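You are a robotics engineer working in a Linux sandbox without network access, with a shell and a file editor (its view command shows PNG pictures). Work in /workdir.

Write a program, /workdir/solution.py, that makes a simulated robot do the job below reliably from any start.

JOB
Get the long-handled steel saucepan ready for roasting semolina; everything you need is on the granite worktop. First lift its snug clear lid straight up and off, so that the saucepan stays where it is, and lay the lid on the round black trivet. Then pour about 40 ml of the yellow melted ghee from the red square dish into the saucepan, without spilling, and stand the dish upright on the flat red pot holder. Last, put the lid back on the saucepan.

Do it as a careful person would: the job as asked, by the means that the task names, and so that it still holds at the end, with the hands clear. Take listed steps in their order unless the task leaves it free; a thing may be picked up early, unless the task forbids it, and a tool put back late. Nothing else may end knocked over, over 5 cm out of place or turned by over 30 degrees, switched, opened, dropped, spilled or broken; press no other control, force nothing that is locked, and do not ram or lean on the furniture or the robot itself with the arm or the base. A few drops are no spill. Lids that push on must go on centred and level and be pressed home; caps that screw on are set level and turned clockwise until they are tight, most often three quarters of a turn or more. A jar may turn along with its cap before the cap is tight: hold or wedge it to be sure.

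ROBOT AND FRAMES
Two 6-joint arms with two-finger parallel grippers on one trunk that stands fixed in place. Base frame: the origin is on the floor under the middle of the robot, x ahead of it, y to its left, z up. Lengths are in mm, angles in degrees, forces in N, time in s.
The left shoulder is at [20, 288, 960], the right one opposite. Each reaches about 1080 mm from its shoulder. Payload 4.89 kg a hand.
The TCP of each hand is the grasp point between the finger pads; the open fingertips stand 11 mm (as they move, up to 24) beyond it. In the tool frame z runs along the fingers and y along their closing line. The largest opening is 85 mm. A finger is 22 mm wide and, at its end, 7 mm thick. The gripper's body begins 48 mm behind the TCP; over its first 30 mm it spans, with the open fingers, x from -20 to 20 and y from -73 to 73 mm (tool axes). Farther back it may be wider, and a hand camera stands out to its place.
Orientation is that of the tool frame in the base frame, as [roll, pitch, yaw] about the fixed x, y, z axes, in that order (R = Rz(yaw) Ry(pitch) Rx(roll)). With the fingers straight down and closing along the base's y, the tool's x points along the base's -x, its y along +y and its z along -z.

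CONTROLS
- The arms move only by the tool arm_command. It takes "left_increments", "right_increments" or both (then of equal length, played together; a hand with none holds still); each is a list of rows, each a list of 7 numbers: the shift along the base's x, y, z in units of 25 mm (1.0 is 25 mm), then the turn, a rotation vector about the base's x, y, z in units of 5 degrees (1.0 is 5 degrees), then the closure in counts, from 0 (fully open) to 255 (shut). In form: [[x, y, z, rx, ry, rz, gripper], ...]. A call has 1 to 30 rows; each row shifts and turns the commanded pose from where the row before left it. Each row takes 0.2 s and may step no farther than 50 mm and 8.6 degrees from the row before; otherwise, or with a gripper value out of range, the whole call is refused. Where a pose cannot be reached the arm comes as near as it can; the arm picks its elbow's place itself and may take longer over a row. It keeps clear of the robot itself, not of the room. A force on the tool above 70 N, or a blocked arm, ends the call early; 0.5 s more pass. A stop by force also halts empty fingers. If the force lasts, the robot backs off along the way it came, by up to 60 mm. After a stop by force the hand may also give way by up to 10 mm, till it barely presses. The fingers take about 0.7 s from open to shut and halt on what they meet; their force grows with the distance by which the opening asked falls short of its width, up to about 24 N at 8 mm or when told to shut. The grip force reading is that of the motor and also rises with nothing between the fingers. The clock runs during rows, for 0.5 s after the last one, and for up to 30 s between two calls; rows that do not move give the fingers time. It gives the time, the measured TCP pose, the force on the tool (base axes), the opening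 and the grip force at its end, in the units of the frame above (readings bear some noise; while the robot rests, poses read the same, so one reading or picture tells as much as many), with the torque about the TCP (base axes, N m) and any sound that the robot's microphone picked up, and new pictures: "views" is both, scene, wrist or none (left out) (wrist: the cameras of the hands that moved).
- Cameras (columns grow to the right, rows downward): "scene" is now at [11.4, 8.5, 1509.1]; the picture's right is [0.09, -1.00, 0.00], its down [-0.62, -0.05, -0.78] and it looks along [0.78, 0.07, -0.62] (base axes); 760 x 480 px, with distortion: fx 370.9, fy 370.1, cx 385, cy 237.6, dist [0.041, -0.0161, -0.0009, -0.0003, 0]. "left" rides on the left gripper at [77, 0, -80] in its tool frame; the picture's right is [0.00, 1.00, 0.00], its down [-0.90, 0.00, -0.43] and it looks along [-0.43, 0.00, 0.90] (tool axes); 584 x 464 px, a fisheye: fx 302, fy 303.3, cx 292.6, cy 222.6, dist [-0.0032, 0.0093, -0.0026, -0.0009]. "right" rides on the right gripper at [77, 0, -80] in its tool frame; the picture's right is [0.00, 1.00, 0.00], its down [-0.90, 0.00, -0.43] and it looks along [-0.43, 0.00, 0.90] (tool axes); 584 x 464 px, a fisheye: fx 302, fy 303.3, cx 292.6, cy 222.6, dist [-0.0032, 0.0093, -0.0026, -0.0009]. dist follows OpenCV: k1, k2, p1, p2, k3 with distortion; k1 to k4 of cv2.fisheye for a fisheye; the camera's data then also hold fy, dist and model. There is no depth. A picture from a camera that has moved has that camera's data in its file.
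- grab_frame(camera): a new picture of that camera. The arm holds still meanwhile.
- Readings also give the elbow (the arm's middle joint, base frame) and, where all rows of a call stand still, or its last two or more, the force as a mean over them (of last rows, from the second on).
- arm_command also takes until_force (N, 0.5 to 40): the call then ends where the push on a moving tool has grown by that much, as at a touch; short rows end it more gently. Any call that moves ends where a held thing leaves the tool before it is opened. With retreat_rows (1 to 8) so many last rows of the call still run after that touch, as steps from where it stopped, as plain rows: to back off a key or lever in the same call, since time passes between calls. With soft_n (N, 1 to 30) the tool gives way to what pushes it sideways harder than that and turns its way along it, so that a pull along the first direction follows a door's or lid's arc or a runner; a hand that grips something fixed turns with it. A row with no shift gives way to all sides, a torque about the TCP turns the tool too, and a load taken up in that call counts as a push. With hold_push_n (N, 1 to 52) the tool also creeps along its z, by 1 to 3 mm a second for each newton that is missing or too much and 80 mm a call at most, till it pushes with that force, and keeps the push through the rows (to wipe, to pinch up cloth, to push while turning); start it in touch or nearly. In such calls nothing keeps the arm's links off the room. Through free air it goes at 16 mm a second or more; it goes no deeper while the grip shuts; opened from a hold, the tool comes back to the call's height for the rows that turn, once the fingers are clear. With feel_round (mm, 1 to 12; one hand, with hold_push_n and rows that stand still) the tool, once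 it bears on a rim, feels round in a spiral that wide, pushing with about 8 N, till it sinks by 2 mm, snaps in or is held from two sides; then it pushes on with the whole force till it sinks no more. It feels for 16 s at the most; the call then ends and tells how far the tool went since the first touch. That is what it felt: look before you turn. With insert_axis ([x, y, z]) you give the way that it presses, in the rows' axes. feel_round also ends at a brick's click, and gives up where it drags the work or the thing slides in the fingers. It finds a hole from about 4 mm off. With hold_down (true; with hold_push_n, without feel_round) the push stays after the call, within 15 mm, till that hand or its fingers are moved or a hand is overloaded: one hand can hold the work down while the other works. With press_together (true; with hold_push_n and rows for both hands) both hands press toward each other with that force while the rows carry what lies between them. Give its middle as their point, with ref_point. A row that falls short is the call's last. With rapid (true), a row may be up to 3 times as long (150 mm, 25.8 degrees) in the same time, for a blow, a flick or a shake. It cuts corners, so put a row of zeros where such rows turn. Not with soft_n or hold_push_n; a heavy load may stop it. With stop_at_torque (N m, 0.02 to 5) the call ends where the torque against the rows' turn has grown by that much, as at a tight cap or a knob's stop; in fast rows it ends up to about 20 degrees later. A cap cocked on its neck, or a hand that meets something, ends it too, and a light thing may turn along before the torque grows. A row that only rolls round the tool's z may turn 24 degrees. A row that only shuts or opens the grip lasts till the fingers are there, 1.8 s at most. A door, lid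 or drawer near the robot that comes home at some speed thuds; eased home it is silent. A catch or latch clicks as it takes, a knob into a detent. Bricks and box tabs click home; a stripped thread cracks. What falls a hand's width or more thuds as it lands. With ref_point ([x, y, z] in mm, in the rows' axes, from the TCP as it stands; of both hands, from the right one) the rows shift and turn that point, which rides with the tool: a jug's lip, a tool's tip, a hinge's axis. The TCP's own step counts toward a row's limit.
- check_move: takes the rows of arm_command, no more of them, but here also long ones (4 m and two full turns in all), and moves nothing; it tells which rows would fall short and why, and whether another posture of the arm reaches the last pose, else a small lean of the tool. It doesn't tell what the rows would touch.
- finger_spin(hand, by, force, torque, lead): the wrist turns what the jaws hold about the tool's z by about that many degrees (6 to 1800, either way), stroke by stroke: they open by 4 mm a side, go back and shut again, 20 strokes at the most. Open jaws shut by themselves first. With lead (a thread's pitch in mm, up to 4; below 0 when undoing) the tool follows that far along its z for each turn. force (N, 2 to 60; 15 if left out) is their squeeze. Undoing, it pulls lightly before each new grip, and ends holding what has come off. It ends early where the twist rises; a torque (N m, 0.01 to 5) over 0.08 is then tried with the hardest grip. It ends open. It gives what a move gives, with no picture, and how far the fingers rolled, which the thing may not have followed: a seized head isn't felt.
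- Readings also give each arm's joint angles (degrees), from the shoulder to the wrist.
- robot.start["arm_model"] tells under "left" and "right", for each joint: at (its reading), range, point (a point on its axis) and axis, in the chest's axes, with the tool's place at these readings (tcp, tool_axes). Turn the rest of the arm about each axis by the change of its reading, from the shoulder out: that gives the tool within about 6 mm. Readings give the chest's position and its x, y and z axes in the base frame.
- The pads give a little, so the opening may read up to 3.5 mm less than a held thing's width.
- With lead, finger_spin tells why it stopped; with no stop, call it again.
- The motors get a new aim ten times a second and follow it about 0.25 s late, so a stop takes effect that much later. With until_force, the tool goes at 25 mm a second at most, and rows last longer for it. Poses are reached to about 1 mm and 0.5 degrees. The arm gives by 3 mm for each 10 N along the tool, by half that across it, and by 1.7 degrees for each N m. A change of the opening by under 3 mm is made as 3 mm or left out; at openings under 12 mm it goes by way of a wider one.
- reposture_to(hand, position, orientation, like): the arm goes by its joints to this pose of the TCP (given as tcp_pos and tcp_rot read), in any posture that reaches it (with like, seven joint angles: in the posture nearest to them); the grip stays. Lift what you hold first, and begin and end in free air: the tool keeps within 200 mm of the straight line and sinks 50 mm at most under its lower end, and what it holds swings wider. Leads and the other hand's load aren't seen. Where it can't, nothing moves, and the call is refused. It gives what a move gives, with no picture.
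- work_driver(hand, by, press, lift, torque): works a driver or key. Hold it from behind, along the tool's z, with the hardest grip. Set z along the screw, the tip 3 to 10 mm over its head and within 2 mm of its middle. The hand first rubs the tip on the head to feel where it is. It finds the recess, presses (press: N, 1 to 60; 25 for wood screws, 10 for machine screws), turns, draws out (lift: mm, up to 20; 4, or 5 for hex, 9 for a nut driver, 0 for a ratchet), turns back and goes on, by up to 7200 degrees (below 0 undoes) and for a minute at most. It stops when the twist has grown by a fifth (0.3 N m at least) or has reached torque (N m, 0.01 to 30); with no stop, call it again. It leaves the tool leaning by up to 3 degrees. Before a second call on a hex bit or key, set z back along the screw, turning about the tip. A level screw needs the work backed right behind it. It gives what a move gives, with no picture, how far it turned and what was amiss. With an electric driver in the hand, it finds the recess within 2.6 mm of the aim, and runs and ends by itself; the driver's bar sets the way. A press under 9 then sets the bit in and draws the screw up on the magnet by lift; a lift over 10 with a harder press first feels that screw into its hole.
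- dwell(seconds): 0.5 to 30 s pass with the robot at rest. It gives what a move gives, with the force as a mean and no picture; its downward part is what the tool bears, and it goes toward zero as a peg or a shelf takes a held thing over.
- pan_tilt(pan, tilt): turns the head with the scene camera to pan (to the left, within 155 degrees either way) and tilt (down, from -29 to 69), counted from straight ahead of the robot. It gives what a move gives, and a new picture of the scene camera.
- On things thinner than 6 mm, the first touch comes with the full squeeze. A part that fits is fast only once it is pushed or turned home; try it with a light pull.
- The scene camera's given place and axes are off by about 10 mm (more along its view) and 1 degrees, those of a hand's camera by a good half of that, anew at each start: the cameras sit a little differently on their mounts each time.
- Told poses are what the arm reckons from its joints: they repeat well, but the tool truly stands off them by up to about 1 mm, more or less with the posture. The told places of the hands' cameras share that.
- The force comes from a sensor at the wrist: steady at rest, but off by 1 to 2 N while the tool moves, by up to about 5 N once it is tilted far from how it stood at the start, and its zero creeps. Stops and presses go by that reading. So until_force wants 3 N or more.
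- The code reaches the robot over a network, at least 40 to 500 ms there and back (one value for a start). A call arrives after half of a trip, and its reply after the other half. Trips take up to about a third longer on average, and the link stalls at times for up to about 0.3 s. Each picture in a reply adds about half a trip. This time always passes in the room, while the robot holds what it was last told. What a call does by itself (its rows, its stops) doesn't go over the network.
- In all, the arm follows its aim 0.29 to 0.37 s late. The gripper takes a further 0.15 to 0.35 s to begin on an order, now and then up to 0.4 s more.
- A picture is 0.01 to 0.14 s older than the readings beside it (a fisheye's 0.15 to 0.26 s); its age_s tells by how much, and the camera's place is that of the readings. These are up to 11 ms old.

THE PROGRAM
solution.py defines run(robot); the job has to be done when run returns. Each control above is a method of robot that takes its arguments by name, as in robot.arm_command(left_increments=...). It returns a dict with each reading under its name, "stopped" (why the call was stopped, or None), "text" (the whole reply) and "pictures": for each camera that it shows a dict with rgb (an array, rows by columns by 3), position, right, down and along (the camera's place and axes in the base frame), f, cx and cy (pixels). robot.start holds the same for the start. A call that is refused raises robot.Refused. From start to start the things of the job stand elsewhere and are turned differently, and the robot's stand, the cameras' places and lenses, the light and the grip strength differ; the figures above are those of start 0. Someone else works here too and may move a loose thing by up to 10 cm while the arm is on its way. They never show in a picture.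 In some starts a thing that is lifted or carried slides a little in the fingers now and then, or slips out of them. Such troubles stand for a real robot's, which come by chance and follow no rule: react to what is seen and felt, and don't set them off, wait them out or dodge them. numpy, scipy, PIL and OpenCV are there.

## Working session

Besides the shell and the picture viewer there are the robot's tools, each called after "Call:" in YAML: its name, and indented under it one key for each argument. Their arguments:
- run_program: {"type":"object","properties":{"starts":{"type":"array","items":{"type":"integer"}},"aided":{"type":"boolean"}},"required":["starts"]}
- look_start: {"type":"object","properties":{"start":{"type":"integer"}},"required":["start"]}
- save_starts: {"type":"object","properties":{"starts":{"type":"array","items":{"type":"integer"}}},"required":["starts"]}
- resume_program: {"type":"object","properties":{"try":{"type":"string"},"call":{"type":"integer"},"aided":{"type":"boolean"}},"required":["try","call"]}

Start 0 reads:
time_s: 0.0
left_tcp_pos: [445.5, 162.0, 1253.0]
left_tcp_rot: [180.0, 0.0, 180.0]
left_wrist_force: [0.0, 0.0, 0.0]
left_torque: [0.0, 0.0, 0.0]
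left_width: 85.1
left_finger_force: 0.2
left_joint angles: [17.0, -4.3, 0.0, 77.8, 73.5, 90.0, 17.0]
left_elbow: [26.8, 423.1, 1384.1]
right_tcp_pos: [446.5, -160.5, 1226.6]
right_tcp_rot: [180.0, 0.1, 179.9]
right_wrist_force: [0.0, 0.0, 0.0]
right_torque: [0.0, 0.0, 0.0]
right_width: 85.1
right_finger_force: 0.0
right_joint angles: [17.2, -5.0, 0.0, 82.4, 77.5, 90.0, 17.2]
right_elbow: [23.0, -424.0, 1383.1]
chest position: [0.1, -0.0, 959.9]
chest axes: [[1.0, 0.0, 0.0], [0.0, 1.0, 0.0], [0.0, 0.0, 1.0]]
head pan, tilt: [5.0, 38.5]
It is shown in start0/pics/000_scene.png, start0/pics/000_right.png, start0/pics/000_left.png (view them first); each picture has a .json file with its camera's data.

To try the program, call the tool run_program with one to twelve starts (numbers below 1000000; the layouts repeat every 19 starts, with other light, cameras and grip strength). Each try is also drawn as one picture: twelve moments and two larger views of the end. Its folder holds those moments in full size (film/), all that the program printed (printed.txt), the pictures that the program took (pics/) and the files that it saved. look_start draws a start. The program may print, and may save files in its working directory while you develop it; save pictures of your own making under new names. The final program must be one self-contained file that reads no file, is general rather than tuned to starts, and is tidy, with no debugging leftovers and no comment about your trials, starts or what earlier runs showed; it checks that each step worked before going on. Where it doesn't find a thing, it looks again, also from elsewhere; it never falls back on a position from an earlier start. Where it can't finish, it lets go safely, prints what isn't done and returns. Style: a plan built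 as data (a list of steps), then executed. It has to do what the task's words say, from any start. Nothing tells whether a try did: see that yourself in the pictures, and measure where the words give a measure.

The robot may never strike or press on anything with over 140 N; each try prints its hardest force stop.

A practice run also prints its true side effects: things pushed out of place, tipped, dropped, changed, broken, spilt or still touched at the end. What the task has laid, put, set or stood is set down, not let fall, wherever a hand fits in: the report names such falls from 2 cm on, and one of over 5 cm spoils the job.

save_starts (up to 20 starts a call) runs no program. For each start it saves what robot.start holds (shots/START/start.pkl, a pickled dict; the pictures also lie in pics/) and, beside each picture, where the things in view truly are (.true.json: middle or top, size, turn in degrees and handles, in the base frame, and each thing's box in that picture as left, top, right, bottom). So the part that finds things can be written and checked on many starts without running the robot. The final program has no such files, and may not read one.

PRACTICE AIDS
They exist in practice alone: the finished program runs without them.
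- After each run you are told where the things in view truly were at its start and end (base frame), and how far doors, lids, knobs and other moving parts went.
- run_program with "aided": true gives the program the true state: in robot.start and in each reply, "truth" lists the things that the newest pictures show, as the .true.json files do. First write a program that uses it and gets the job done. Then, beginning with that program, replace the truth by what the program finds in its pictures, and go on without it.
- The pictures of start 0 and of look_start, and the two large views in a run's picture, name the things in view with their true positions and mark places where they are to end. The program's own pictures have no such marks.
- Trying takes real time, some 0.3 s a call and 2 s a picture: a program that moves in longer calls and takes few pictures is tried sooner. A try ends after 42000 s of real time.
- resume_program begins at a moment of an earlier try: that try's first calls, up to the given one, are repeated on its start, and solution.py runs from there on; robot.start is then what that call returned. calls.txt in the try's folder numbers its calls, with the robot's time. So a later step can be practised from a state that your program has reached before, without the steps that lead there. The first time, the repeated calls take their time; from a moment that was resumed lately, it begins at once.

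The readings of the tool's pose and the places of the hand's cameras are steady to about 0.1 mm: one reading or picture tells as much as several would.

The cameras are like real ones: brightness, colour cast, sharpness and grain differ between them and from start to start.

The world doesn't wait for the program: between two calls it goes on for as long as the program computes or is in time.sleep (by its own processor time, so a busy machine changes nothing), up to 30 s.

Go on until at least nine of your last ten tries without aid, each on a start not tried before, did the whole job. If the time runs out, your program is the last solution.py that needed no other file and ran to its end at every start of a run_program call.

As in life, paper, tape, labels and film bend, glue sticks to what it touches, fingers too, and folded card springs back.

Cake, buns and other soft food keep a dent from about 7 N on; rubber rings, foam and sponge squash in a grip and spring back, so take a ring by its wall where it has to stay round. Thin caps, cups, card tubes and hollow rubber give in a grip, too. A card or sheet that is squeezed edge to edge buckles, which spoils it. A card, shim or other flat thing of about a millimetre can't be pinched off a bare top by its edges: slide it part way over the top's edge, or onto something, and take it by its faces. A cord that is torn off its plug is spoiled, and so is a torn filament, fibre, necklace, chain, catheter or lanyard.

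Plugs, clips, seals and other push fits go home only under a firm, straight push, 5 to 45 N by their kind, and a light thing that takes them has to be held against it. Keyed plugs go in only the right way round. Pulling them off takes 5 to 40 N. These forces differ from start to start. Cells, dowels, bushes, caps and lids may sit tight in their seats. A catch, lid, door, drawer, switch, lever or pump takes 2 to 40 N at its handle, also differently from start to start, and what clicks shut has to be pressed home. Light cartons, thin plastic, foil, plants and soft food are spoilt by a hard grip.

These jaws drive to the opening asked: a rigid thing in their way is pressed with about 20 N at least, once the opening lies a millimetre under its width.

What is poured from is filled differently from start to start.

```bash
cd /workdir; ls -laR . | head -50; cat start0/pics/*.json; nproc; free -g; python3 -c "import cv2, numpy, scipy; print(cv2.__version__, numpy.__version__, scipy.__version__)"
```

```text
.:
total 16
drwxr-xr-x  4 agent agent 4096 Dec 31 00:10 .
drwxr-xr-x 22 root  root  4096 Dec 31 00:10 ..
drwxr-xr-x  2 agent agent 4096 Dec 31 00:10 pics
drwxr-xr-x  3 agent agent 4096 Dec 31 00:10 start0

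./pics:
total 8
drwxr-xr-x 2 agent agent 4096 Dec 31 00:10 .
drwxr-xr-x 4 agent agent 4096 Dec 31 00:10 ..

./start0:
total 12
drwxr-xr-x 3 agent agent 4096 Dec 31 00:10 .
drwxr-xr-x 4 agent agent 4096 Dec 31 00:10 ..
drwxr-xr-x 2 agent agent 4096 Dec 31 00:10 pics

./start0/pics:
total 1320
drwxr-xr-x 2 agent agent   4096 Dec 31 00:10 .
drwxr-xr-x 3 agent agent   4096 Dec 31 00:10 ..
-rw-r--r-- 1 agent agent    273 Jan  1  1970 000_left.json
-rw-r--r-- 1 agent agent 382736 Jan  1  1970 000_left.png
-rw-r--r-- 1 agent agent    271 Jan  1  1970 000_right.json
-rw-r--r-- 1 agent agent 383661 Jan  1  1970 000_right.png
-rw-r--r-- 1 agent agent    272 Jan  1  1970 000_scene.json
-rw-r--r-- 1 agent agent 557579 Jan  1  1970 000_scene.png
{"position": [368.6, 162.0, 1333.4], "right": [-0.0009, 1.0, -0.0007], "down": [0.9027, 0.0011, 0.4303], "along": [0.4303, -0.0003, -0.9027], "f": 302.0, "cx": 292.6, "cy": 222.6, "fy": 303.3, "dist": [-0.0032, 0.0093, -0.0026, -0.0009], "model": "fisheye", "age_s": 0.188}{"position": [369.6, -160.0, 1305.9], "right": [0.0002, 1.0, -0.0006], "down": [0.9023, 0.0001, 0.431], "along": [0.431, -0.0007, -0.9023], "f": 302.0, "cx": 292.6, "cy": 222.6, "fy": 303.3, "dist": [-0.0032, 0.0093, -0.0026, -0.0009], "model": "fisheye", "age_s": 0.206}{"position": [11.4, 8.5, 1509.1], "right": [0.0864, -0.9963, 0.0], "down": [-0.6204, -0.0538, -0.7824], "along": [0.7795, 0.0676, -0.6228], "f": 370.9, "cx": 385.0, "cy": 237.6, "fy": 370.1, "dist": [0.041, -0.0161, -0.0009, -0.0003, 0], "model": "radial", "age_s": 0.049}2
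               total        used        free      shared  buff/cache   available
Mem:               3           0           3           0           0           3
Swap:              0           0           0
4.12.0 2.3.5 1.16.1
```

View /workdir/start0/pics/000_scene.png

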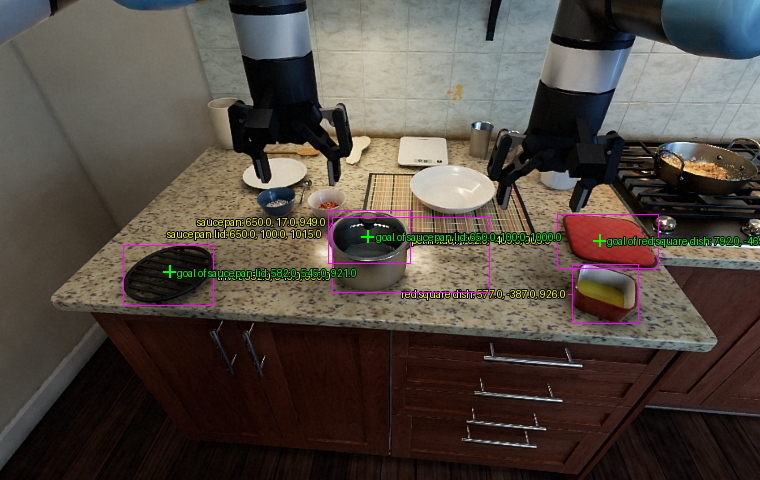

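View /workdir/start0/pics/000_right.png

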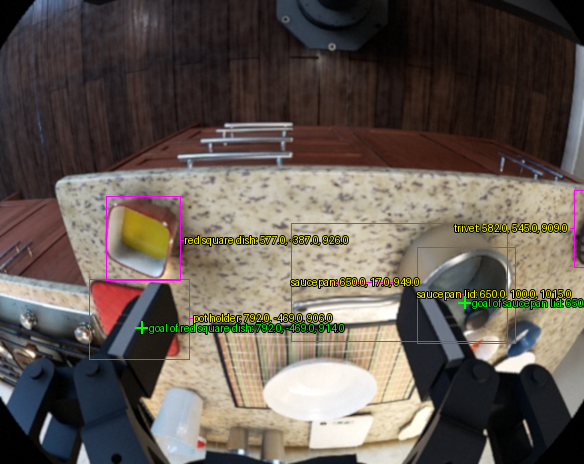

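View /workdir/start0/pics/000_left.png

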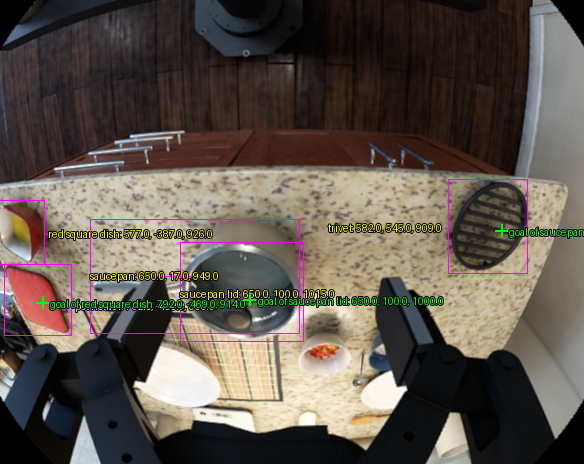

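Call:
save_starts:
  starts: [0,1,2,3,4,5,6,7,8,9,10,11,12,13,14,15,16,17,18]

```text
shots/0: start.pkl, pics/000_scene.true.json, pics/000_right.true.json, pics/000_left.true.json
shots/1: start.pkl, pics/000_scene.true.json, pics/000_right.true.json, pics/000_left.true.json
shots/2: start.pkl, pics/000_scene.true.json, pics/000_right.true.json, pics/000_left.true.json
shots/3: start.pkl, pics/000_scene.true.json, pics/000_right.true.json, pics/000_left.true.json
shots/4: start.pkl, pics/000_scene.true.json, pics/000_right.true.json, pics/000_left.true.json
shots/5: start.pkl, pics/000_scene.true.json, pics/000_right.true.json, pics/000_left.true.json
shots/6: start.pkl, pics/000_scene.true.json, pics/000_right.true.json, pics/000_left.true.json
shots/7: start.pkl, pics/000_scene.true.json, pics/000_right.true.json, pics/000_left.true.json
shots/8: start.pkl, pics/000_scene.true.json, pics/000_right.true.json, pics/000_left.true.json
shots/9: start.pkl, pics/000_scene.true.json, pics/000_right.true.json, pics/000_left.true.json
shots/10: start.pkl, pics/000_scene.true.json, pics/000_right.true.json, pics/000_left.true.json
shots/11: start.pkl, pics/000_scene.true.json, pics/000_right.true.json, pics/000_left.true.json
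shots/12: start.pkl, pics/000_scene.true.json, pics/000_right.true.json, pics/000_left.true.json
shots/13: start.pkl, pics/000_scene.true.json, pics/000_right.true.json, pics/000_left.true.json
shots/14: start.pkl, pics/000_scene.true.json, pics/000_right.true.json, pics/000_left.true.json
shots/15: start.pkl, pics/000_scene.true.json, pics/000_right.true.json, pics/000_left.true.json
shots/16: start.pkl, pics/000_scene.true.json, pics/000_right.true.json, pics/000_left.true.json
shots/17: start.pkl, pics/000_scene.true.json, pics/000_right.true.json, pics/000_left.true.json
shots/18: start.pkl, pics/000_scene.true.json, pics/000_right.true.json, pics/000_left.true.json
```

```bash
cd /workdir; ls shots/0 shots/0/pics; cat shots/0/pics/000_scene.true.json; echo; python3 -c "
import pickle
d=pickle.load(open('shots/0/start.pkl','rb'))
for k,v in d.items():
    if k=='pictures':
        for c,p in v.items(): print(c,{a:(b if a!='rgb' else b.shape) for a,b in p.items()})
    else: print(k,':',v)
"
```

```text
shots/0:
pics
start.pkl

shots/0/pics:
000_left.json
000_left.png
000_left.true.json
000_right.json
000_right.png
000_right.true.json
000_scene.json
000_scene.png
000_scene.true.json
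{"time_s": 0.0, "things": [{"name": "saucepan lid", "centre": [650.0, 100.0, 1015.0], "size": [180.0, 180.0, 58.0], "yaw": -90.0, "tilt": 0, "foot_top_z": [986.0, 1045.0], "handles": [[650.0, 100.0, 1038.0]], "box": [328, 210, 410, 263]}, {"name": "trivet", "centre": [582.0, 545.0, 909.0], "size": [180.0, 180.0, 18.0], "yaw": 79.0, "tilt": 0, "foot_top_z": [900.0, 918.0], "box": [123, 245, 213, 305]}, {"name": "red square dish", "centre": [577.0, -387.0, 926.0], "size": [108.0, 108.0, 53.0], "yaw": 157.0, "tilt": 0, "foot_top_z": [900.0, 953.0], "box": [572, 264, 638, 323]}, {"name": "saucepan", "centre": [650.0, 17.0, 949.0], "size": [344.0, 178.0, 97.0], "yaw": -90.0, "tilt": 0, "foot_top_z": [900.0, 997.0], "handles": [[650.0, -93.0, 985.0]], "box": [332, 217, 489, 292]}, {"name": "pot holder", "centre": [792.0, -469.0, 906.0], "size": [182.0, 201.0, 12.0], "yaw": -7.0, "tilt": 0, "foot_top_z": [900.0, 912.0], "box": [557, 214, 658, 268]}]}
stopped : None
text : time_s: 0.0
left_tcp_pos: [445.5, 162.0, 1253.0]
left_tcp_rot: [180.0, 0.0, 180.0]
left_wrist_force: [0.0, 0.0, 0.0]
left_torque: [0.0, 0.0, 0.0]
left_width: 85.1
left_finger_force: 0.2
left_joint angles: [17.0, -4.3, 0.0, 77.8, 73.5, 90.0, 17.0]
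left_elbow: [26.8, 423.1, 1384.1]
right_tcp_pos: [446.5, -160.5, 1226.6]
right_tcp_rot: [180.0, 0.1, 179.9]
right_wrist_force: [0.0, 0.0, 0.0]
right_torque: [0.0, 0.0, 0.0]
right_width: 85.1
right_finger_force: 0.0
right_joint angles: [17.2, -5.0, 0.0, 82.4, 77.5, 90.0, 17.2]
right_elbow: [23.0, -424.0, 1383.1]
chest position: [0.1, -0.0, 959.9]
chest axes: [[1.0, 0.0, 0.0], [0.0, 1.0, 0.0], [0.0, 0.0, 1.0]]
head pan, tilt: [5.0, 38.5]
time_s : 0.0
left_tcp_pos : [445.5, 162.0, 1253.0]
left_tcp_rot : [180.0, 0.0, 180.0]
left_wrist_force : [0.0, 0.0, 0.0]
left_torque : [0.0, 0.0, 0.0]
left_width : 85.1
left_finger_force : 0.2
left_joint angles : [17.0, -4.3, 0.0, 77.8, 73.5, 90.0, 17.0]
left_elbow : [26.8, 423.1, 1384.1]
right_tcp_pos : [446.5, -160.5, 1226.6]
right_tcp_rot : [180.0, 0.1, 179.9]
right_wrist_force : [0.0, 0.0, 0.0]
right_torque : [0.0, 0.0, 0.0]
right_width : 85.1
right_finger_force : 0.0
right_joint angles : [17.2, -5.0, 0.0, 82.4, 77.5, 90.0, 17.2]
right_elbow : [23.0, -424.0, 1383.1]
chest position : [0.1, -0.0, 959.9]
chest axes : [[1.0, 0.0, 0.0], [0.0, 1.0, 0.0], [0.0, 0.0, 1.0]]
head pan, tilt : [5.0, 38.5]
scene {'position': array([  11.4,    8.5, 1509.1]), 'right': array([ 0.0864, -0.9963,  0.    ]), 'down': array([-0.6204, -0.0538, -0.7824]), 'along': array([ 0.7795,  0.0676, -0.6228]), 'f': 370.9, 'cx': 385.0, 'cy': 237.6, 'fy': 370.1, 'dist': array([ 0.041 , -0.0161, -0.0009, -0.0003,  0.    ]), 'model': 'radial', 'age_s': 0.049, 'rgb': (480, 760, 3)}
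right {'position': array([ 369.6, -160. , 1305.9]), 'right': array([ 2.e-04,  1.e+00, -6.e-04]), 'down': array([9.023e-01, 1.000e-04, 4.310e-01]), 'along': array([ 4.310e-01, -7.000e-04, -9.023e-01]), 'f': 302.0, 'cx': 292.6, 'cy': 222.6, 'fy': 303.3, 'dist': array([-0.0032,  0.0093, -0.0026, -0.0009]), 'model': 'fisheye', 'age_s': 0.206, 'rgb': (464, 584, 3)}
left {'position': array([ 368.6,  162. , 1333.4]), 'right': array([-9.e-04,  1.e+00, -7.e-04]), 'down': array([0.9027, 0.0011, 0.4303]), 'along': array([ 4.303e-01, -3.000e-04, -9.027e-01]), 'f': 302.0, 'cx': 292.6, 'cy': 222.6, 'fy': 303.3, 'dist': array([-0.0032,  0.0093, -0.0026, -0.0009]), 'model': 'fisheye', 'age_s': 0.188, 'rgb': (464, 584, 3)}
arm_model : {'left': {'at': [16.99, -4.3, 0.0, 77.81, 73.53, 89.99, 16.98], 'range': [[-170.0, 170.0], [-95.0, 112.0], [0.0, 0.0], [2.0, 164.0], [-66.0, 273.0], [-170.0, 170.0], [-175.0, 175.0]], 'point': [[60.0, 420.0, 0.0], [19.7, 288.0, 0.0], [19.7, 288.0, 0.0], [27.5, 422.6, 423.8], [387.0, 312.8, 535.1], [349.9, 191.3, 535.1], [445.5, 162.1, 435.1]], 'axis': [[0.0, 0.0, -1.0], [0.2922, 0.9564, 0.0], [0.0, 0.0, 0.0], [0.2922, 0.9564, 0.0], [-0.2922, -0.9564, 0.0], [0.9564, -0.2922, 0.0003], [-0.0003, 0.0003, 1.0]], 'slides': [False, False, False, False, False, False, False], 'tcp': [445.6, 162.0, 293.1], 'tool_axes': [[-1.0, 0.0001, -0.0003], [0.0001, 1.0, -0.0003], [0.0003, -0.0003, -1.0]]}, 'right': {'at': [17.17, -4.98, 0.0, 82.43, 77.52, 90.03, 17.23], 'range': [[-170.0, 170.0], [-95.0, 112.0], [0.0, 0.0], [2.0, 164.0], [-66.0, 273.0], [-170.0, 170.0], [-175.0, 175.0]], 'point': [[60.0, -420.0, 0.0], [19.3, -288.2, 0.0], [19.3, -288.2, 0.0], [22.7, -424.2, 423.4], [388.3, -311.2, 508.5], [350.8, -189.9, 508.5], [446.5, -160.4, 408.7]], 'axis': [[0.0, 0.0, 1.0],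 [-0.2952, 0.9554, 0.0], [0.0, 0.0, 0.0], [-0.2952, 0.9554, 0.0], [0.2952, -0.9554, 0.0], [-0.9554, -0.2952, -0.0012], [0.0013, -0.0002, -1.0]], 'slides': [False, False, False, False, False, False, False], 'tcp': [446.7, -160.4, 266.6], 'tool_axes': [[-1.0, 0.0011, -0.0013], [0.0011, 1.0, -0.0002], [0.0013, -0.0002, -1.0]]}}
```

```bash
cd /workdir; cat > summ.py <<'E'
import json,pickle
for s in range(19):
    th={}
    for c in ['left','right','scene']:
        for t in json.load(open(f'shots/{s}/pics/000_{c}.true.json'))['things']: th[t['name']]=t
    d=pickle.load(open(f'shots/{s}/start.pkl','rb'))
    print(s, d['left_tcp_pos'], d['right_tcp_pos'], d['head pan, tilt'], d['pictures']['scene']['position'], d['chest position'], d['pictures']['scene']['rgb'].shape, d['pictures']['left']['rgb'].shape,d['pictures']['left']['f'])
    for n in sorted(th):
        t=th[n]; print('   ',n,t['centre'],t['size'],t['yaw'],t['foot_top_z'],t.get('handles',''))
E
python3 summ.py
python3 -c "
from PIL import Image
for k in range(0,19,4):
    im=Image.new('RGB',(1520,960))
    for i in range(4):
        if k+i<19: im.paste(Image.open(f'shots/{k+i}/pics/000_scene.png'),(760*(i%2),480*(i//2)))
    im.save(f'm{k}.png')
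"
```

```text
0 [445.5, 162.0, 1253.0] [446.5, -160.5, 1226.6] [5.0, 38.5] [  11.4    8.5 1509.1] [0.1, -0.0, 959.9] (480, 760, 3) (464, 584, 3) 302.0
    pot holder [792.0, -469.0, 906.0] [182.0, 201.0, 12.0] -7.0 [900.0, 912.0] 
    red square dish [577.0, -387.0, 926.0] [108.0, 108.0, 53.0] 157.0 [900.0, 953.0] 
    saucepan [650.0, 17.0, 949.0] [344.0, 178.0, 97.0] -90.0 [900.0, 997.0] [[650.0, -93.0, 985.0]]
    saucepan lid [650.0, 100.0, 1015.0] [180.0, 180.0, 58.0] -90.0 [986.0, 1045.0] [[650.0, 100.0, 1038.0]]
    trivet [582.0, 545.0, 909.0] [180.0, 180.0, 18.0] 79.0 [900.0, 918.0] 
1 [484.0, 283.1, 1230.4] [456.5, -126.8, 1203.9] [-1.3, 32.7] [  16.    -2.4 1519.3] [0.1, 0.2, 960.1] (480, 760, 3) (464, 584, 3) 302.0
    pot holder [764.0, -493.0, 906.0] [182.0, 201.0, 12.0] 10.0 [900.0, 912.0] 
    red square dish [649.0, -296.0, 926.0] [108.0, 108.0, 53.0] 103.0 [900.0, 953.0] 
    saucepan [638.0, 185.0, 949.0] [344.0, 178.0, 97.0] -103.0 [900.0, 997.0] [[614.0, 78.0, 985.0]]
    saucepan lid [657.0, 266.0, 1015.0] [180.0, 180.0, 58.0] -103.0 [986.0, 1045.0] [[657.0, 266.0, 1038.0]]
    trivet [718.0, 561.0, 909.0] [180.0, 180.0, 18.0] -175.0 [900.0, 918.0] 
2 [360.1, 144.3, 1296.8] [439.5, -177.2, 1247.1] [-8.4, 28.3] [  17.2  -15.3 1527.2] [-0.0, -0.1, 960.0] (480, 760, 3) (464, 584, 3) 302.0
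    pot holder [684.0, -488.0, 906.0] [182.0, 201.0, 12.0] 25.0 [900.0, 912.0] 
    red square dish [657.0, -245.0, 926.0] [108.0, 108.0, 53.0] 94.0 [900.0, 953.0] 
    saucepan [700.0, 17.0, 949.0] [344.0, 178.0, 97.0] -90.0 [900.0, 997.0] [[700.0, -93.0, 985.0]]
    saucepan lid [700.0, 100.0, 1015.0] [180.0, 180.0, 58.0] -90.0 [986.0, 1045.0] [[700.0, 100.0, 1038.0]]
    trivet [668.0, 360.0, 909.0] [180.0, 180.0, 18.0] -173.0 [900.0, 918.0] 
3 [414.0, 233.2, 1284.7] [378.5, -86.9, 1237.6] [-0.1, 37.6] [ 1.2600e+01 -2.0000e-01  1.5108e+03] [0.0, -0.1, 959.9] (480, 760, 3) (464, 584, 3) 302.0
    pot holder [540.0, -474.0, 906.0] [182.0, 201.0, 12.0] -5.0 [900.0, 912.0] 
    red square dish [617.0, -234.0, 926.0] [108.0, 108.0, 53.0] -76.0 [900.0, 953.0] 
    saucepan [563.0, 61.0, 949.0] [344.0, 178.0, 97.0] -100.0 [900.0, 997.0] [[545.0, -47.0, 985.0]]
    saucepan lid [577.0, 143.0, 1015.0] [180.0, 180.0, 58.0] -100.0 [986.0, 1045.0] [[577.0, 143.0, 1038.0]]
    trivet [765.0, 566.0, 909.0] [180.0, 180.0, 18.0] -168.0 [900.0, 918.0] 
4 [479.3, 291.9, 1254.0] [444.4, -165.7, 1230.1] [-4.6, 43.7] [   6.9   -7.5 1500.5] [-0.0, 0.0, 960.0] (480, 760, 3) (464, 584, 3) 302.0
    pot holder [592.0, -441.0, 906.0] [182.0, 201.0, 12.0] -167.0 [900.0, 912.0] 
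    red square dish [612.0, -196.0, 926.0] [108.0, 108.0, 53.0] 165.0 [900.0, 953.0] 
    saucepan [650.0, 67.0, 949.0] [344.0, 178.0, 97.0] -90.0 [900.0, 997.0] [[650.0, -43.0, 985.0]]
    saucepan lid [650.0, 150.0, 1015.0] [180.0, 180.0, 58.0] -90.0 [986.0, 1045.0] [[650.0, 150.0, 1038.0]]
    trivet [590.0, 429.0, 909.0] [180.0, 180.0, 18.0] 90.0 [900.0, 918.0] 
5 [405.3, 246.8, 1268.4] [352.6, -162.2, 1310.8] [7.8, 40.7] [   9.2   13.  1505.4] [-0.1, -0.0, 960.2] (480, 760, 3) (464, 584, 3) 302.0
    pot holder [591.0, -365.0, 906.0] [182.0, 201.0, 12.0] 32.0 [900.0, 912.0] 
    red square dish [620.0, -150.0, 926.0] [108.0, 108.0, 53.0] -90.0 [900.0, 953.0] 
    saucepan [584.0, 132.0, 949.0] [344.0, 178.0, 97.0] 94.0 [900.0, 997.0] [[575.0, 241.0, 985.0]]
    saucepan lid [590.0, 49.0, 1015.0] [180.0, 180.0, 58.0] 94.0 [986.0, 1045.0] [[590.0, 49.0, 1038.0]]
    trivet [597.0, 541.0, 909.0] [180.0, 180.0, 18.0] 165.0 [900.0, 918.0] 
6 [418.9, 222.3, 1261.6] [456.6, -129.0, 1204.5] [2.6, 47.2] [   3.7    4.  1494.9] [-0.1, 0.0, 960.0] (480, 760, 3) (464, 584, 3) 302.0
    pot holder [705.0, -455.0, 906.0] [182.0, 201.0, 12.0] -36.0 [900.0, 912.0] 
    red square dish [688.0, -178.0, 926.0] [108.0, 108.0, 53.0] 155.0 [900.0, 953.0] 
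    saucepan [600.0, 109.0, 949.0] [344.0, 178.0, 97.0] -73.0 [900.0, 997.0] [[632.0, 5.0, 985.0]]
    saucepan lid [576.0, 189.0, 1015.0] [180.0, 180.0, 58.0] -73.0 [986.0, 1045.0] [[576.0, 189.0, 1038.0]]
    trivet [632.0, 450.0, 909.0] [180.0, 180.0, 18.0] -148.0 [900.0, 918.0] 
7 [366.0, 129.3, 1293.9] [421.3, -216.2, 1272.7] [-1.0, 53.5] [  -3.4   -1.5 1485.5] [-0.2, -0.2, 960.0] (480, 760, 3) (464, 584, 3) 302.0
    pot holder [715.0, -438.0, 906.0] [182.0, 201.0, 12.0] 97.0 [900.0, 912.0] 
    red square dish [553.0, -235.0, 926.0] [108.0, 108.0, 53.0] 165.0 [900.0, 953.0] 
    saucepan [600.0, 17.0, 949.0] [344.0, 178.0, 97.0] -90.0 [900.0, 997.0] [[600.0, -93.0, 985.0]]
    saucepan lid [600.0, 100.0, 1015.0] [180.0, 180.0, 58.0] -90.0 [986.0, 1045.0] [[600.0, 100.0, 1038.0]]
    trivet [527.0, 371.0, 909.0] [180.0, 180.0, 18.0] 98.0 [900.0, 918.0] 
8 [435.3, 187.7, 1265.9] [435.9, -185.6, 1261.7] [9.5, 41.8] [   7.7   15.6 1503.6] [-0.0, 0.0, 960.1] (480, 760, 3) (464, 584, 3) 302.0
    pot holder [823.0, -444.0, 906.0] [182.0, 201.0, 12.0] -97.0 [900.0, 912.0] 
    red square dish [554.0, -278.0, 926.0] [108.0, 108.0, 53.0] 155.0 [900.0, 953.0] 
    saucepan [650.0, 17.0, 949.0] [344.0, 178.0, 97.0] -90.0 [900.0, 997.0] [[650.0, -93.0, 985.0]]
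    saucepan lid [650.0, 100.0, 1015.0] [180.0, 180.0, 58.0] -90.0 [986.0, 1045.0] [[650.0, 100.0, 1038.0]]
    trivet [593.0, 608.0, 909.0] [180.0, 180.0, 18.0] -126.0 [900.0, 918.0] 
9 [366.9, 126.6, 1302.5] [498.0, -257.0, 1231.0] [-5.8, 44.9] [   5.6   -9.3 1498.6] [0.2, 0.2, 959.9] (480, 760, 3) (464, 584, 3) 302.0
    pot holder [760.0, -510.0, 906.0] [182.0, 201.0, 12.0] 137.0 [900.0, 912.0] 
    red square dish [620.0, -250.0, 926.0] [108.0, 108.0, 53.0] -90.0 [900.0, 953.0] 
    saucepan [650.0, -33.0, 949.0] [344.0, 178.0, 97.0] -90.0 [900.0, 997.0] [[650.0, -143.0, 985.0]]
    saucepan lid [650.0, 50.0, 1015.0] [180.0, 180.0, 58.0] -90.0 [986.0, 1045.0] [[650.0, 50.0, 1038.0]]
    trivet [581.0, 284.0, 909.0] [180.0, 180.0, 18.0] -16.0 [900.0, 918.0] 
10 [429.7, 201.1, 1247.7] [359.5, -147.0, 1311.0] [-1.0, 50.0] [ 6.0000e-01 -1.5000e+00  1.4905e+03] [-0.1, 0.0, 960.2] (480, 760, 3) (464, 584, 3) 302.0
    pot holder [600.0, -486.0, 906.0] [182.0, 201.0, 12.0] 174.0 [900.0, 912.0] 
    red square dish [518.0, -237.0, 926.0] [108.0, 108.0, 53.0] -20.0 [900.0, 953.0] 
    saucepan [578.0, 85.0, 949.0] [344.0, 178.0, 97.0] 96.0 [900.0, 997.0] [[567.0, 193.0, 985.0]]
    saucepan lid [587.0, 2.0, 1015.0] [180.0, 180.0, 58.0] 96.0 [986.0, 1045.0] [[587.0, 2.0, 1038.0]]
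    trivet [681.0, 562.0, 909.0] [180.0, 180.0, 18.0] 108.0 [900.0, 918.0] 
11 [353.5, 159.9, 1278.7] [351.4, -163.9, 1320.3] [2.7, 35.5] [  14.     4.7 1514.4] [0.0, 0.1, 959.8] (480, 760, 3) (464, 584, 3) 302.0
    pot holder [695.0, -449.0, 906.0] [182.0, 201.0, 12.0] -61.0 [900.0, 912.0] 
    red square dish [621.0, -243.0, 926.0] [108.0, 108.0, 53.0] 4.0 [900.0, 953.0] 
    saucepan [650.0, 17.0, 949.0] [344.0, 178.0, 97.0] -90.0 [900.0, 997.0] [[650.0, -93.0, 985.0]]
    saucepan lid [650.0, 100.0, 1015.0] [180.0, 180.0, 58.0] -90.0 [986.0, 1045.0] [[650.0, 100.0, 1038.0]]
    trivet [759.0, 592.0, 909.0] [180.0, 180.0, 18.0] 51.0 [900.0, 918.0] 
12 [434.9, 189.2, 1245.1] [377.8, -90.5, 1255.3] [8.7, 29.7] [  16.4   15.6 1524.7] [0.0, 0.1, 960.0] (480, 760, 3) (464, 584, 3) 302.0
    pot holder [653.0, -327.0, 906.0] [182.0, 201.0, 12.0] -32.0 [900.0, 912.0] 
    red square dish [657.0, -107.0, 926.0] [108.0, 108.0, 53.0] -23.0 [900.0, 953.0] 
    saucepan [679.0, 171.0, 949.0] [344.0, 178.0, 97.0] 103.0 [900.0, 997.0] [[654.0, 278.0, 985.0]]
    saucepan lid [697.0, 90.0, 1015.0] [180.0, 180.0, 58.0] 103.0 [986.0, 1045.0] [[697.0, 90.0, 1038.0]]
    trivet [663.0, 521.0, 909.0] [180.0, 180.0, 18.0] 134.0 [900.0, 918.0] 
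13 [354.4, 158.1, 1280.5] [355.4, -156.8, 1292.7] [5.7, 35.0] [  13.9    9.9 1515.2] [-0.2, 0.0, 960.0] (480, 760, 3) (464, 584, 3) 302.0
    pot holder [668.0, -475.0, 906.0] [182.0, 201.0, 12.0] 19.0 [900.0, 912.0] 
    red square dish [536.0, -238.0, 926.0] [108.0, 108.0, 53.0] 109.0 [900.0, 953.0] 
    saucepan [600.0, 17.0, 949.0] [344.0, 178.0, 97.0] -90.0 [900.0, 997.0] [[600.0, -93.0, 985.0]]
    saucepan lid [600.0, 100.0, 1015.0] [180.0, 180.0, 58.0] -90.0 [986.0, 1045.0] [[600.0, 100.0, 1038.0]]
    trivet [623.0, 614.0, 909.0] [180.0, 180.0, 18.0] 30.0 [900.0, 918.0] 
14 [510.2, 232.6, 1229.4] [362.8, -137.3, 1300.2] [2.3, 51.9] [   3.2    3.7 1481.7] [-0.0, -0.0, 960.1] (480, 760, 3) (464, 584, 3) 302.0
    pot holder [682.0, -401.0, 906.0] [182.0, 201.0, 12.0] -89.0 [900.0, 912.0] 
    red square dish [609.0, -185.0, 926.0] [108.0, 108.0, 53.0] -138.0 [900.0, 953.0] 
    saucepan [564.0, 100.0, 949.0] [344.0, 178.0, 97.0] -89.0 [900.0, 997.0] [[566.0, -9.0, 985.0]]
    saucepan lid [562.0, 183.0, 1015.0] [180.0, 180.0, 58.0] -89.0 [986.0, 1045.0] [[562.0, 183.0, 1038.0]]
    trivet [646.0, 402.0, 909.0] [180.0, 180.0, 18.0] 91.0 [900.0, 918.0] 
15 [448.6, 153.8, 1229.1] [342.7, -181.5, 1314.9] [-1.3, 42.2] [   8.6   -2.2 1502.9] [0.1, -0.1, 959.9] (480, 760, 3) (464, 584, 3) 302.0
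    pot holder [790.0, -528.0, 906.0] [182.0, 201.0, 12.0] 82.0 [900.0, 912.0] 
    red square dish [661.0, -297.0, 926.0] [108.0, 108.0, 53.0] -93.0 [900.0, 953.0] 
    saucepan [700.0, -33.0, 949.0] [344.0, 178.0, 97.0] -90.0 [900.0, 997.0] [[700.0, -143.0, 985.0]]
    saucepan lid [700.0, 50.0, 1015.0] [180.0, 180.0, 58.0] -90.0 [986.0, 1045.0] [[700.0, 50.0, 1038.0]]
    trivet [716.0, 542.0, 909.0] [180.0, 180.0, 18.0] 99.0 [900.0, 918.0] 
16 [366.6, 125.9, 1266.7] [427.6, -204.4, 1239.0] [3.2, 31.2] [  16.7    5.8 1521.9] [0.2, 0.1, 959.9] (480, 760, 3) (464, 584, 3) 302.0
    pot holder [610.0, -434.0, 906.0] [182.0, 201.0, 12.0] -107.0 [900.0, 912.0] 
    red square dish [656.0, -185.0, 926.0] [108.0, 108.0, 53.0] -84.0 [900.0, 953.0] 
    saucepan [652.0, 92.0, 949.0] [344.0, 178.0, 97.0] 98.0 [900.0, 997.0] [[637.0, 200.0, 985.0]]
    saucepan lid [664.0, 10.0, 1015.0] [180.0, 180.0, 58.0] 98.0 [986.0, 1045.0] [[664.0, 10.0, 1038.0]]
    trivet [598.0, 477.0, 909.0] [180.0, 180.0, 18.0] -73.0 [900.0, 918.0] 
17 [483.6, 283.4, 1235.8] [450.4, -148.2, 1204.4] [5.6, 37.4] [  12.2    9.6 1511. ] [-0.0, 0.1, 959.9] (480, 760, 3) (464, 584, 3) 302.0
    pot holder [848.0, -458.0, 906.0] [182.0, 201.0, 12.0] -67.0 [900.0, 912.0] 
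    red square dish [719.0, -223.0, 926.0] [108.0, 108.0, 53.0] -130.0 [900.0, 953.0] 
    saucepan [688.0, 48.0, 949.0] [344.0, 178.0, 97.0] -97.0 [900.0, 997.0] [[676.0, -60.0, 985.0]]
    saucepan lid [698.0, 131.0, 1015.0] [180.0, 180.0, 58.0] -97.0 [986.0, 1045.0] [[698.0, 131.0, 1038.0]]
    trivet [828.0, 582.0, 909.0] [180.0, 180.0, 18.0] 167.0 [900.0, 918.0] 
18 [365.7, 128.8, 1297.5] [365.5, -129.0, 1286.4] [2.5, 32.3] [  16.1    4.4 1520. ] [-0.1, -0.2, 960.1] (480, 760, 3) (464, 584, 3) 302.0
    pot holder [837.0, -493.0, 906.0] [182.0, 201.0, 12.0] 92.0 [900.0, 912.0] 
    red square dish [699.0, -241.0, 926.0] [108.0, 108.0, 53.0] -179.0 [900.0, 953.0] 
    saucepan [700.0, 17.0, 949.0] [344.0, 178.0, 97.0] -90.0 [900.0, 997.0] [[700.0, -93.0, 985.0]]
    saucepan lid [700.0, 100.0, 1015.0] [180.0, 180.0, 58.0] -90.0 [986.0, 1045.0] [[700.0, 100.0, 1038.0]]
    trivet [687.0, 507.0, 909.0] [180.0, 180.0, 18.0] 114.0 [900.0, 918.0] 
```

View /workdir/m0.png

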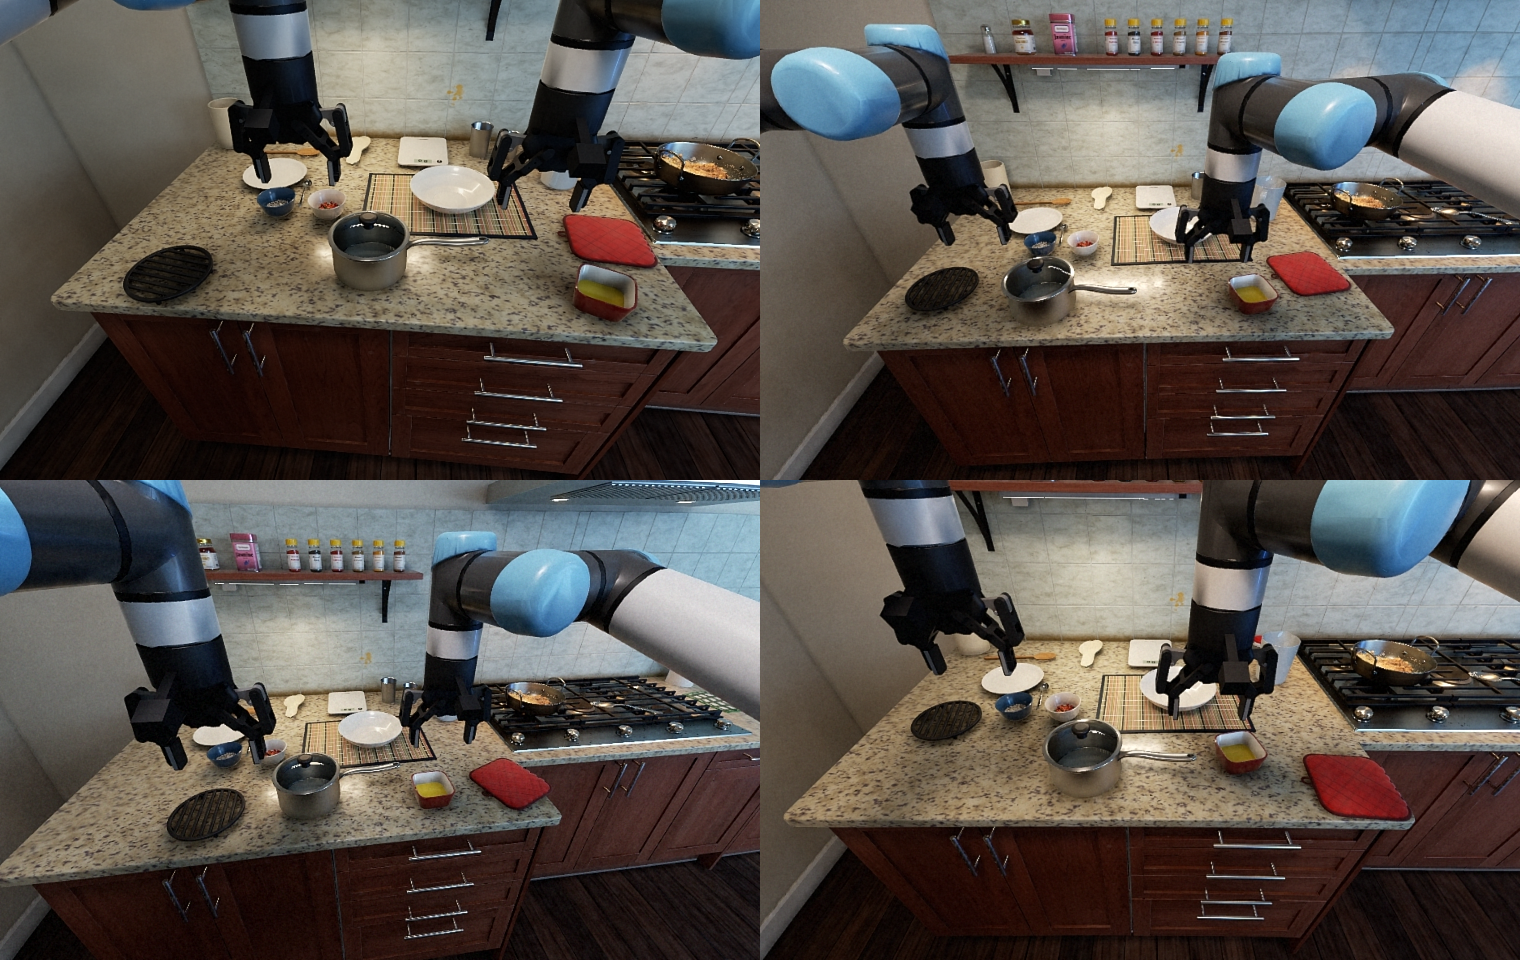

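View /workdir/m4.png

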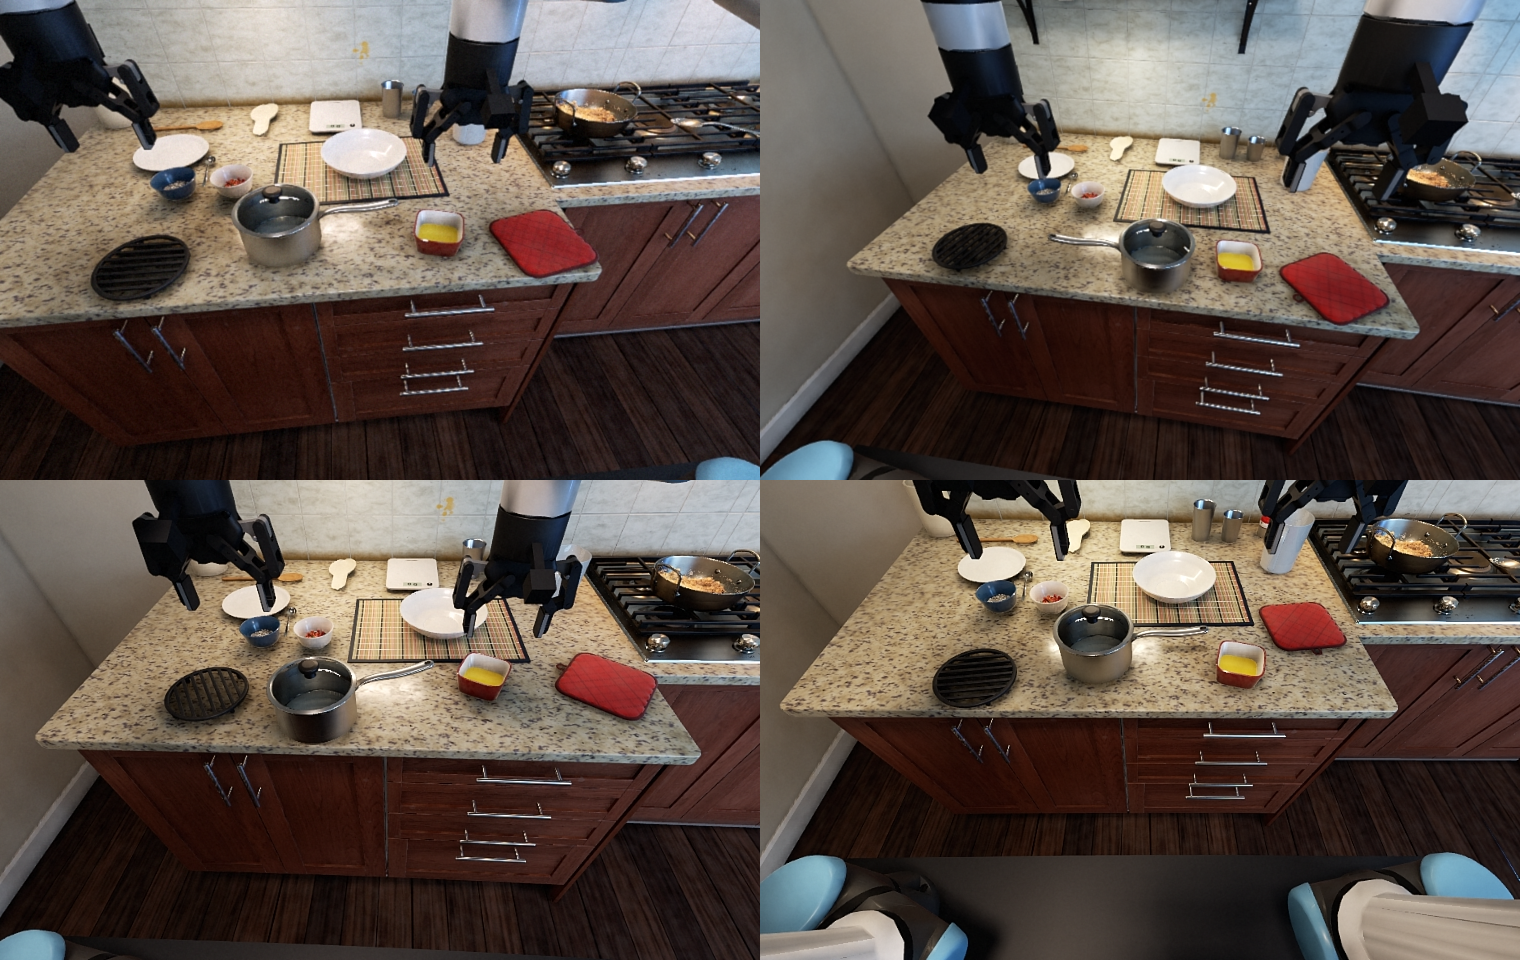

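View /workdir/m12.png

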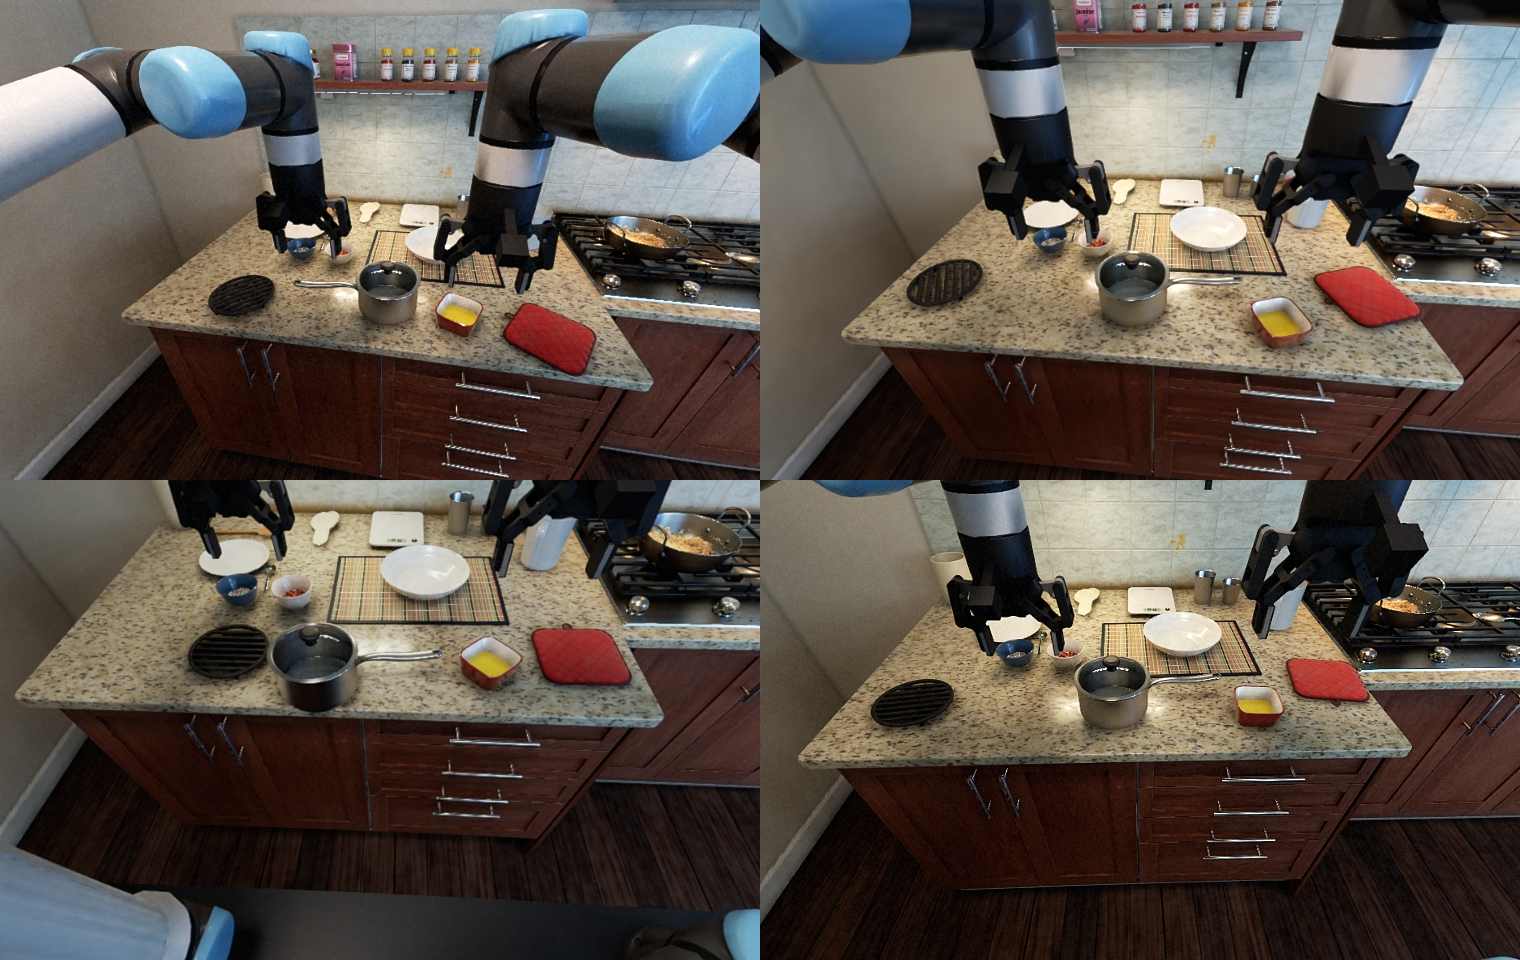

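```bash
mkdir -p /workdir/dev; cd /workdir; cat > dev/lib0.py <<'E'
import numpy as np, pickle, json
from scipy.spatial.transform import Rotation as Rot
def rpy(a): return Rot.from_euler('xyz', a, degrees=True)
def down(yaw): return rpy([180,0,yaw])
class B:
    def __init__(s, robot):
        s.r=robot; s.last=robot.start; s.grip={'left':0,'right':0}; s.n=0; s.truth={}; s.upd(robot.start)
    def upd(s,rep):
        s.last=rep
        t=rep.get('truth')
        if t:
            if isinstance(t,dict): t=t.get('things',t)
            try:
                for x in t: s.truth[x['name']]=x
            except Exception as e: print('truth?',t)
        return rep
    def pos(s,h): return np.array(s.last[h+'_tcp_pos'],float)
    def rot(s,h): return rpy(s.last[h+'_tcp_rot'])
    def show(s,h,tag=''):
        l=s.last
        print(tag,'t',l['time_s'],l[h+'_tcp_pos'],l[h+'_tcp_rot'],'F',l[h+'_wrist_force'],'T',l[h+'_torque'],'w',l[h+'_width'],l[h+'_finger_force'],l['stopped'],{k:v for k,v in l.items() if 'sound' in k})
    def go(s,h,p=None,R=None,mm=35,deg=7,**kw):
        p0,R0=s.pos(h),s.rot(h)
        p=p0 if p is None else np.array(p,float); R=R0 if R is None else R
        rv=(R*R0.inv()).as_rotvec(degrees=True)
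        n=max(1,int(np.ceil(max(np.linalg.norm(p-p0)/mm,np.linalg.norm(rv)/deg))))
        row=list((p-p0)/n/25)+list(rv/n/5)+[s.grip[h]]
        row=[float(x) for x in row]
        while n>0:
            k=min(n,30); n-=k
            s.upd(s.r.arm_command(**{h+'_increments':[row]*k},**kw))
            if s.last['stopped']: break
        return s.last
    def g(s,h,c,n=1):
        s.grip[h]=c
        return s.upd(s.r.arm_command(**{h+'_increments':[[0,0,0,0,0,0,c]]*n}))
    def pic(s,cam,tag=''):
        rep=s.r.grab_frame(camera=cam)
        if 'left_tcp_pos' in rep: s.upd(rep)
        pickle.dump(rep,open(f'f{s.n:03d}_{cam}_{tag}.pkl','wb')); s.n+=1
        return rep
E
cat > dev/e1.py <<'E'
def run(robot):
    b=B(robot)
    print(robot.start.keys()); print(robot.start['truth'])
    lid=np.array(b.truth['saucepan lid']['centre']); d=np.array(b.truth['red square dish']['centre'])
    rep=b.pic('scene'); print(rep.keys(), rep['text'])
    b.go('left',[lid[0],lid[1],1180],down(180)); b.show('left'); b.pic('left')
    b.go('right',[d[0],d[1],1100],down(180)); b.show('right'); b.pic('right')
    b.go('right',[d[0]+40,d[1],1010],down(180)); b.show('right'); b.pic('right')
    b.go('right',[d[0]-100,d[1],1000],rpy([180,0,180])); b.show('right'); b.pic('right')
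    b.go('left',[lid[0],lid[1],1090],down(180)); b.show('left'); b.pic('left')
    b.go('left',[lid[0],lid[1],1036],down(180),until_force=8); b.show('left'); b.pic('left')
    b.g('left',255); b.show('left','grip'); print(b.last['text']); b.pic('left')
    for i in range(14):
        b.go('left',b.pos('left')+[0,0,2]); b.show('left','lift')
    b.pic('scene'); b.pic('left')
    b.go('left',b.pos('left')+[0,0,80]); b.show('left','lift')
    b.pic('scene'); b.pic('left')
    for i in range(5):
        b.upd(robot.dwell(seconds=2)); b.show('left','dwell')
    print(b.last['text'])
    t=b.truth['trivet']['centre']
    b.go('left',[t[0],t[1],1120]); b.pic('left')
    b.go('left',[t[0],t[1],990]); b.show('left')
    b.go('left',[t[0],t[1],950],mm=3,until_force=4); b.show('left'); print(b.last['text'])
    b.g('left',0); b.show('left')
    b.go('left',[t[0],t[1],1120]); b.pic('left')
    b.go('left',[lid[0],lid[1],1120]); b.pic('left')
    b.pic('scene')
E
cat dev/lib0.py dev/e1.py > solution.py
```

```text
(no output)
```

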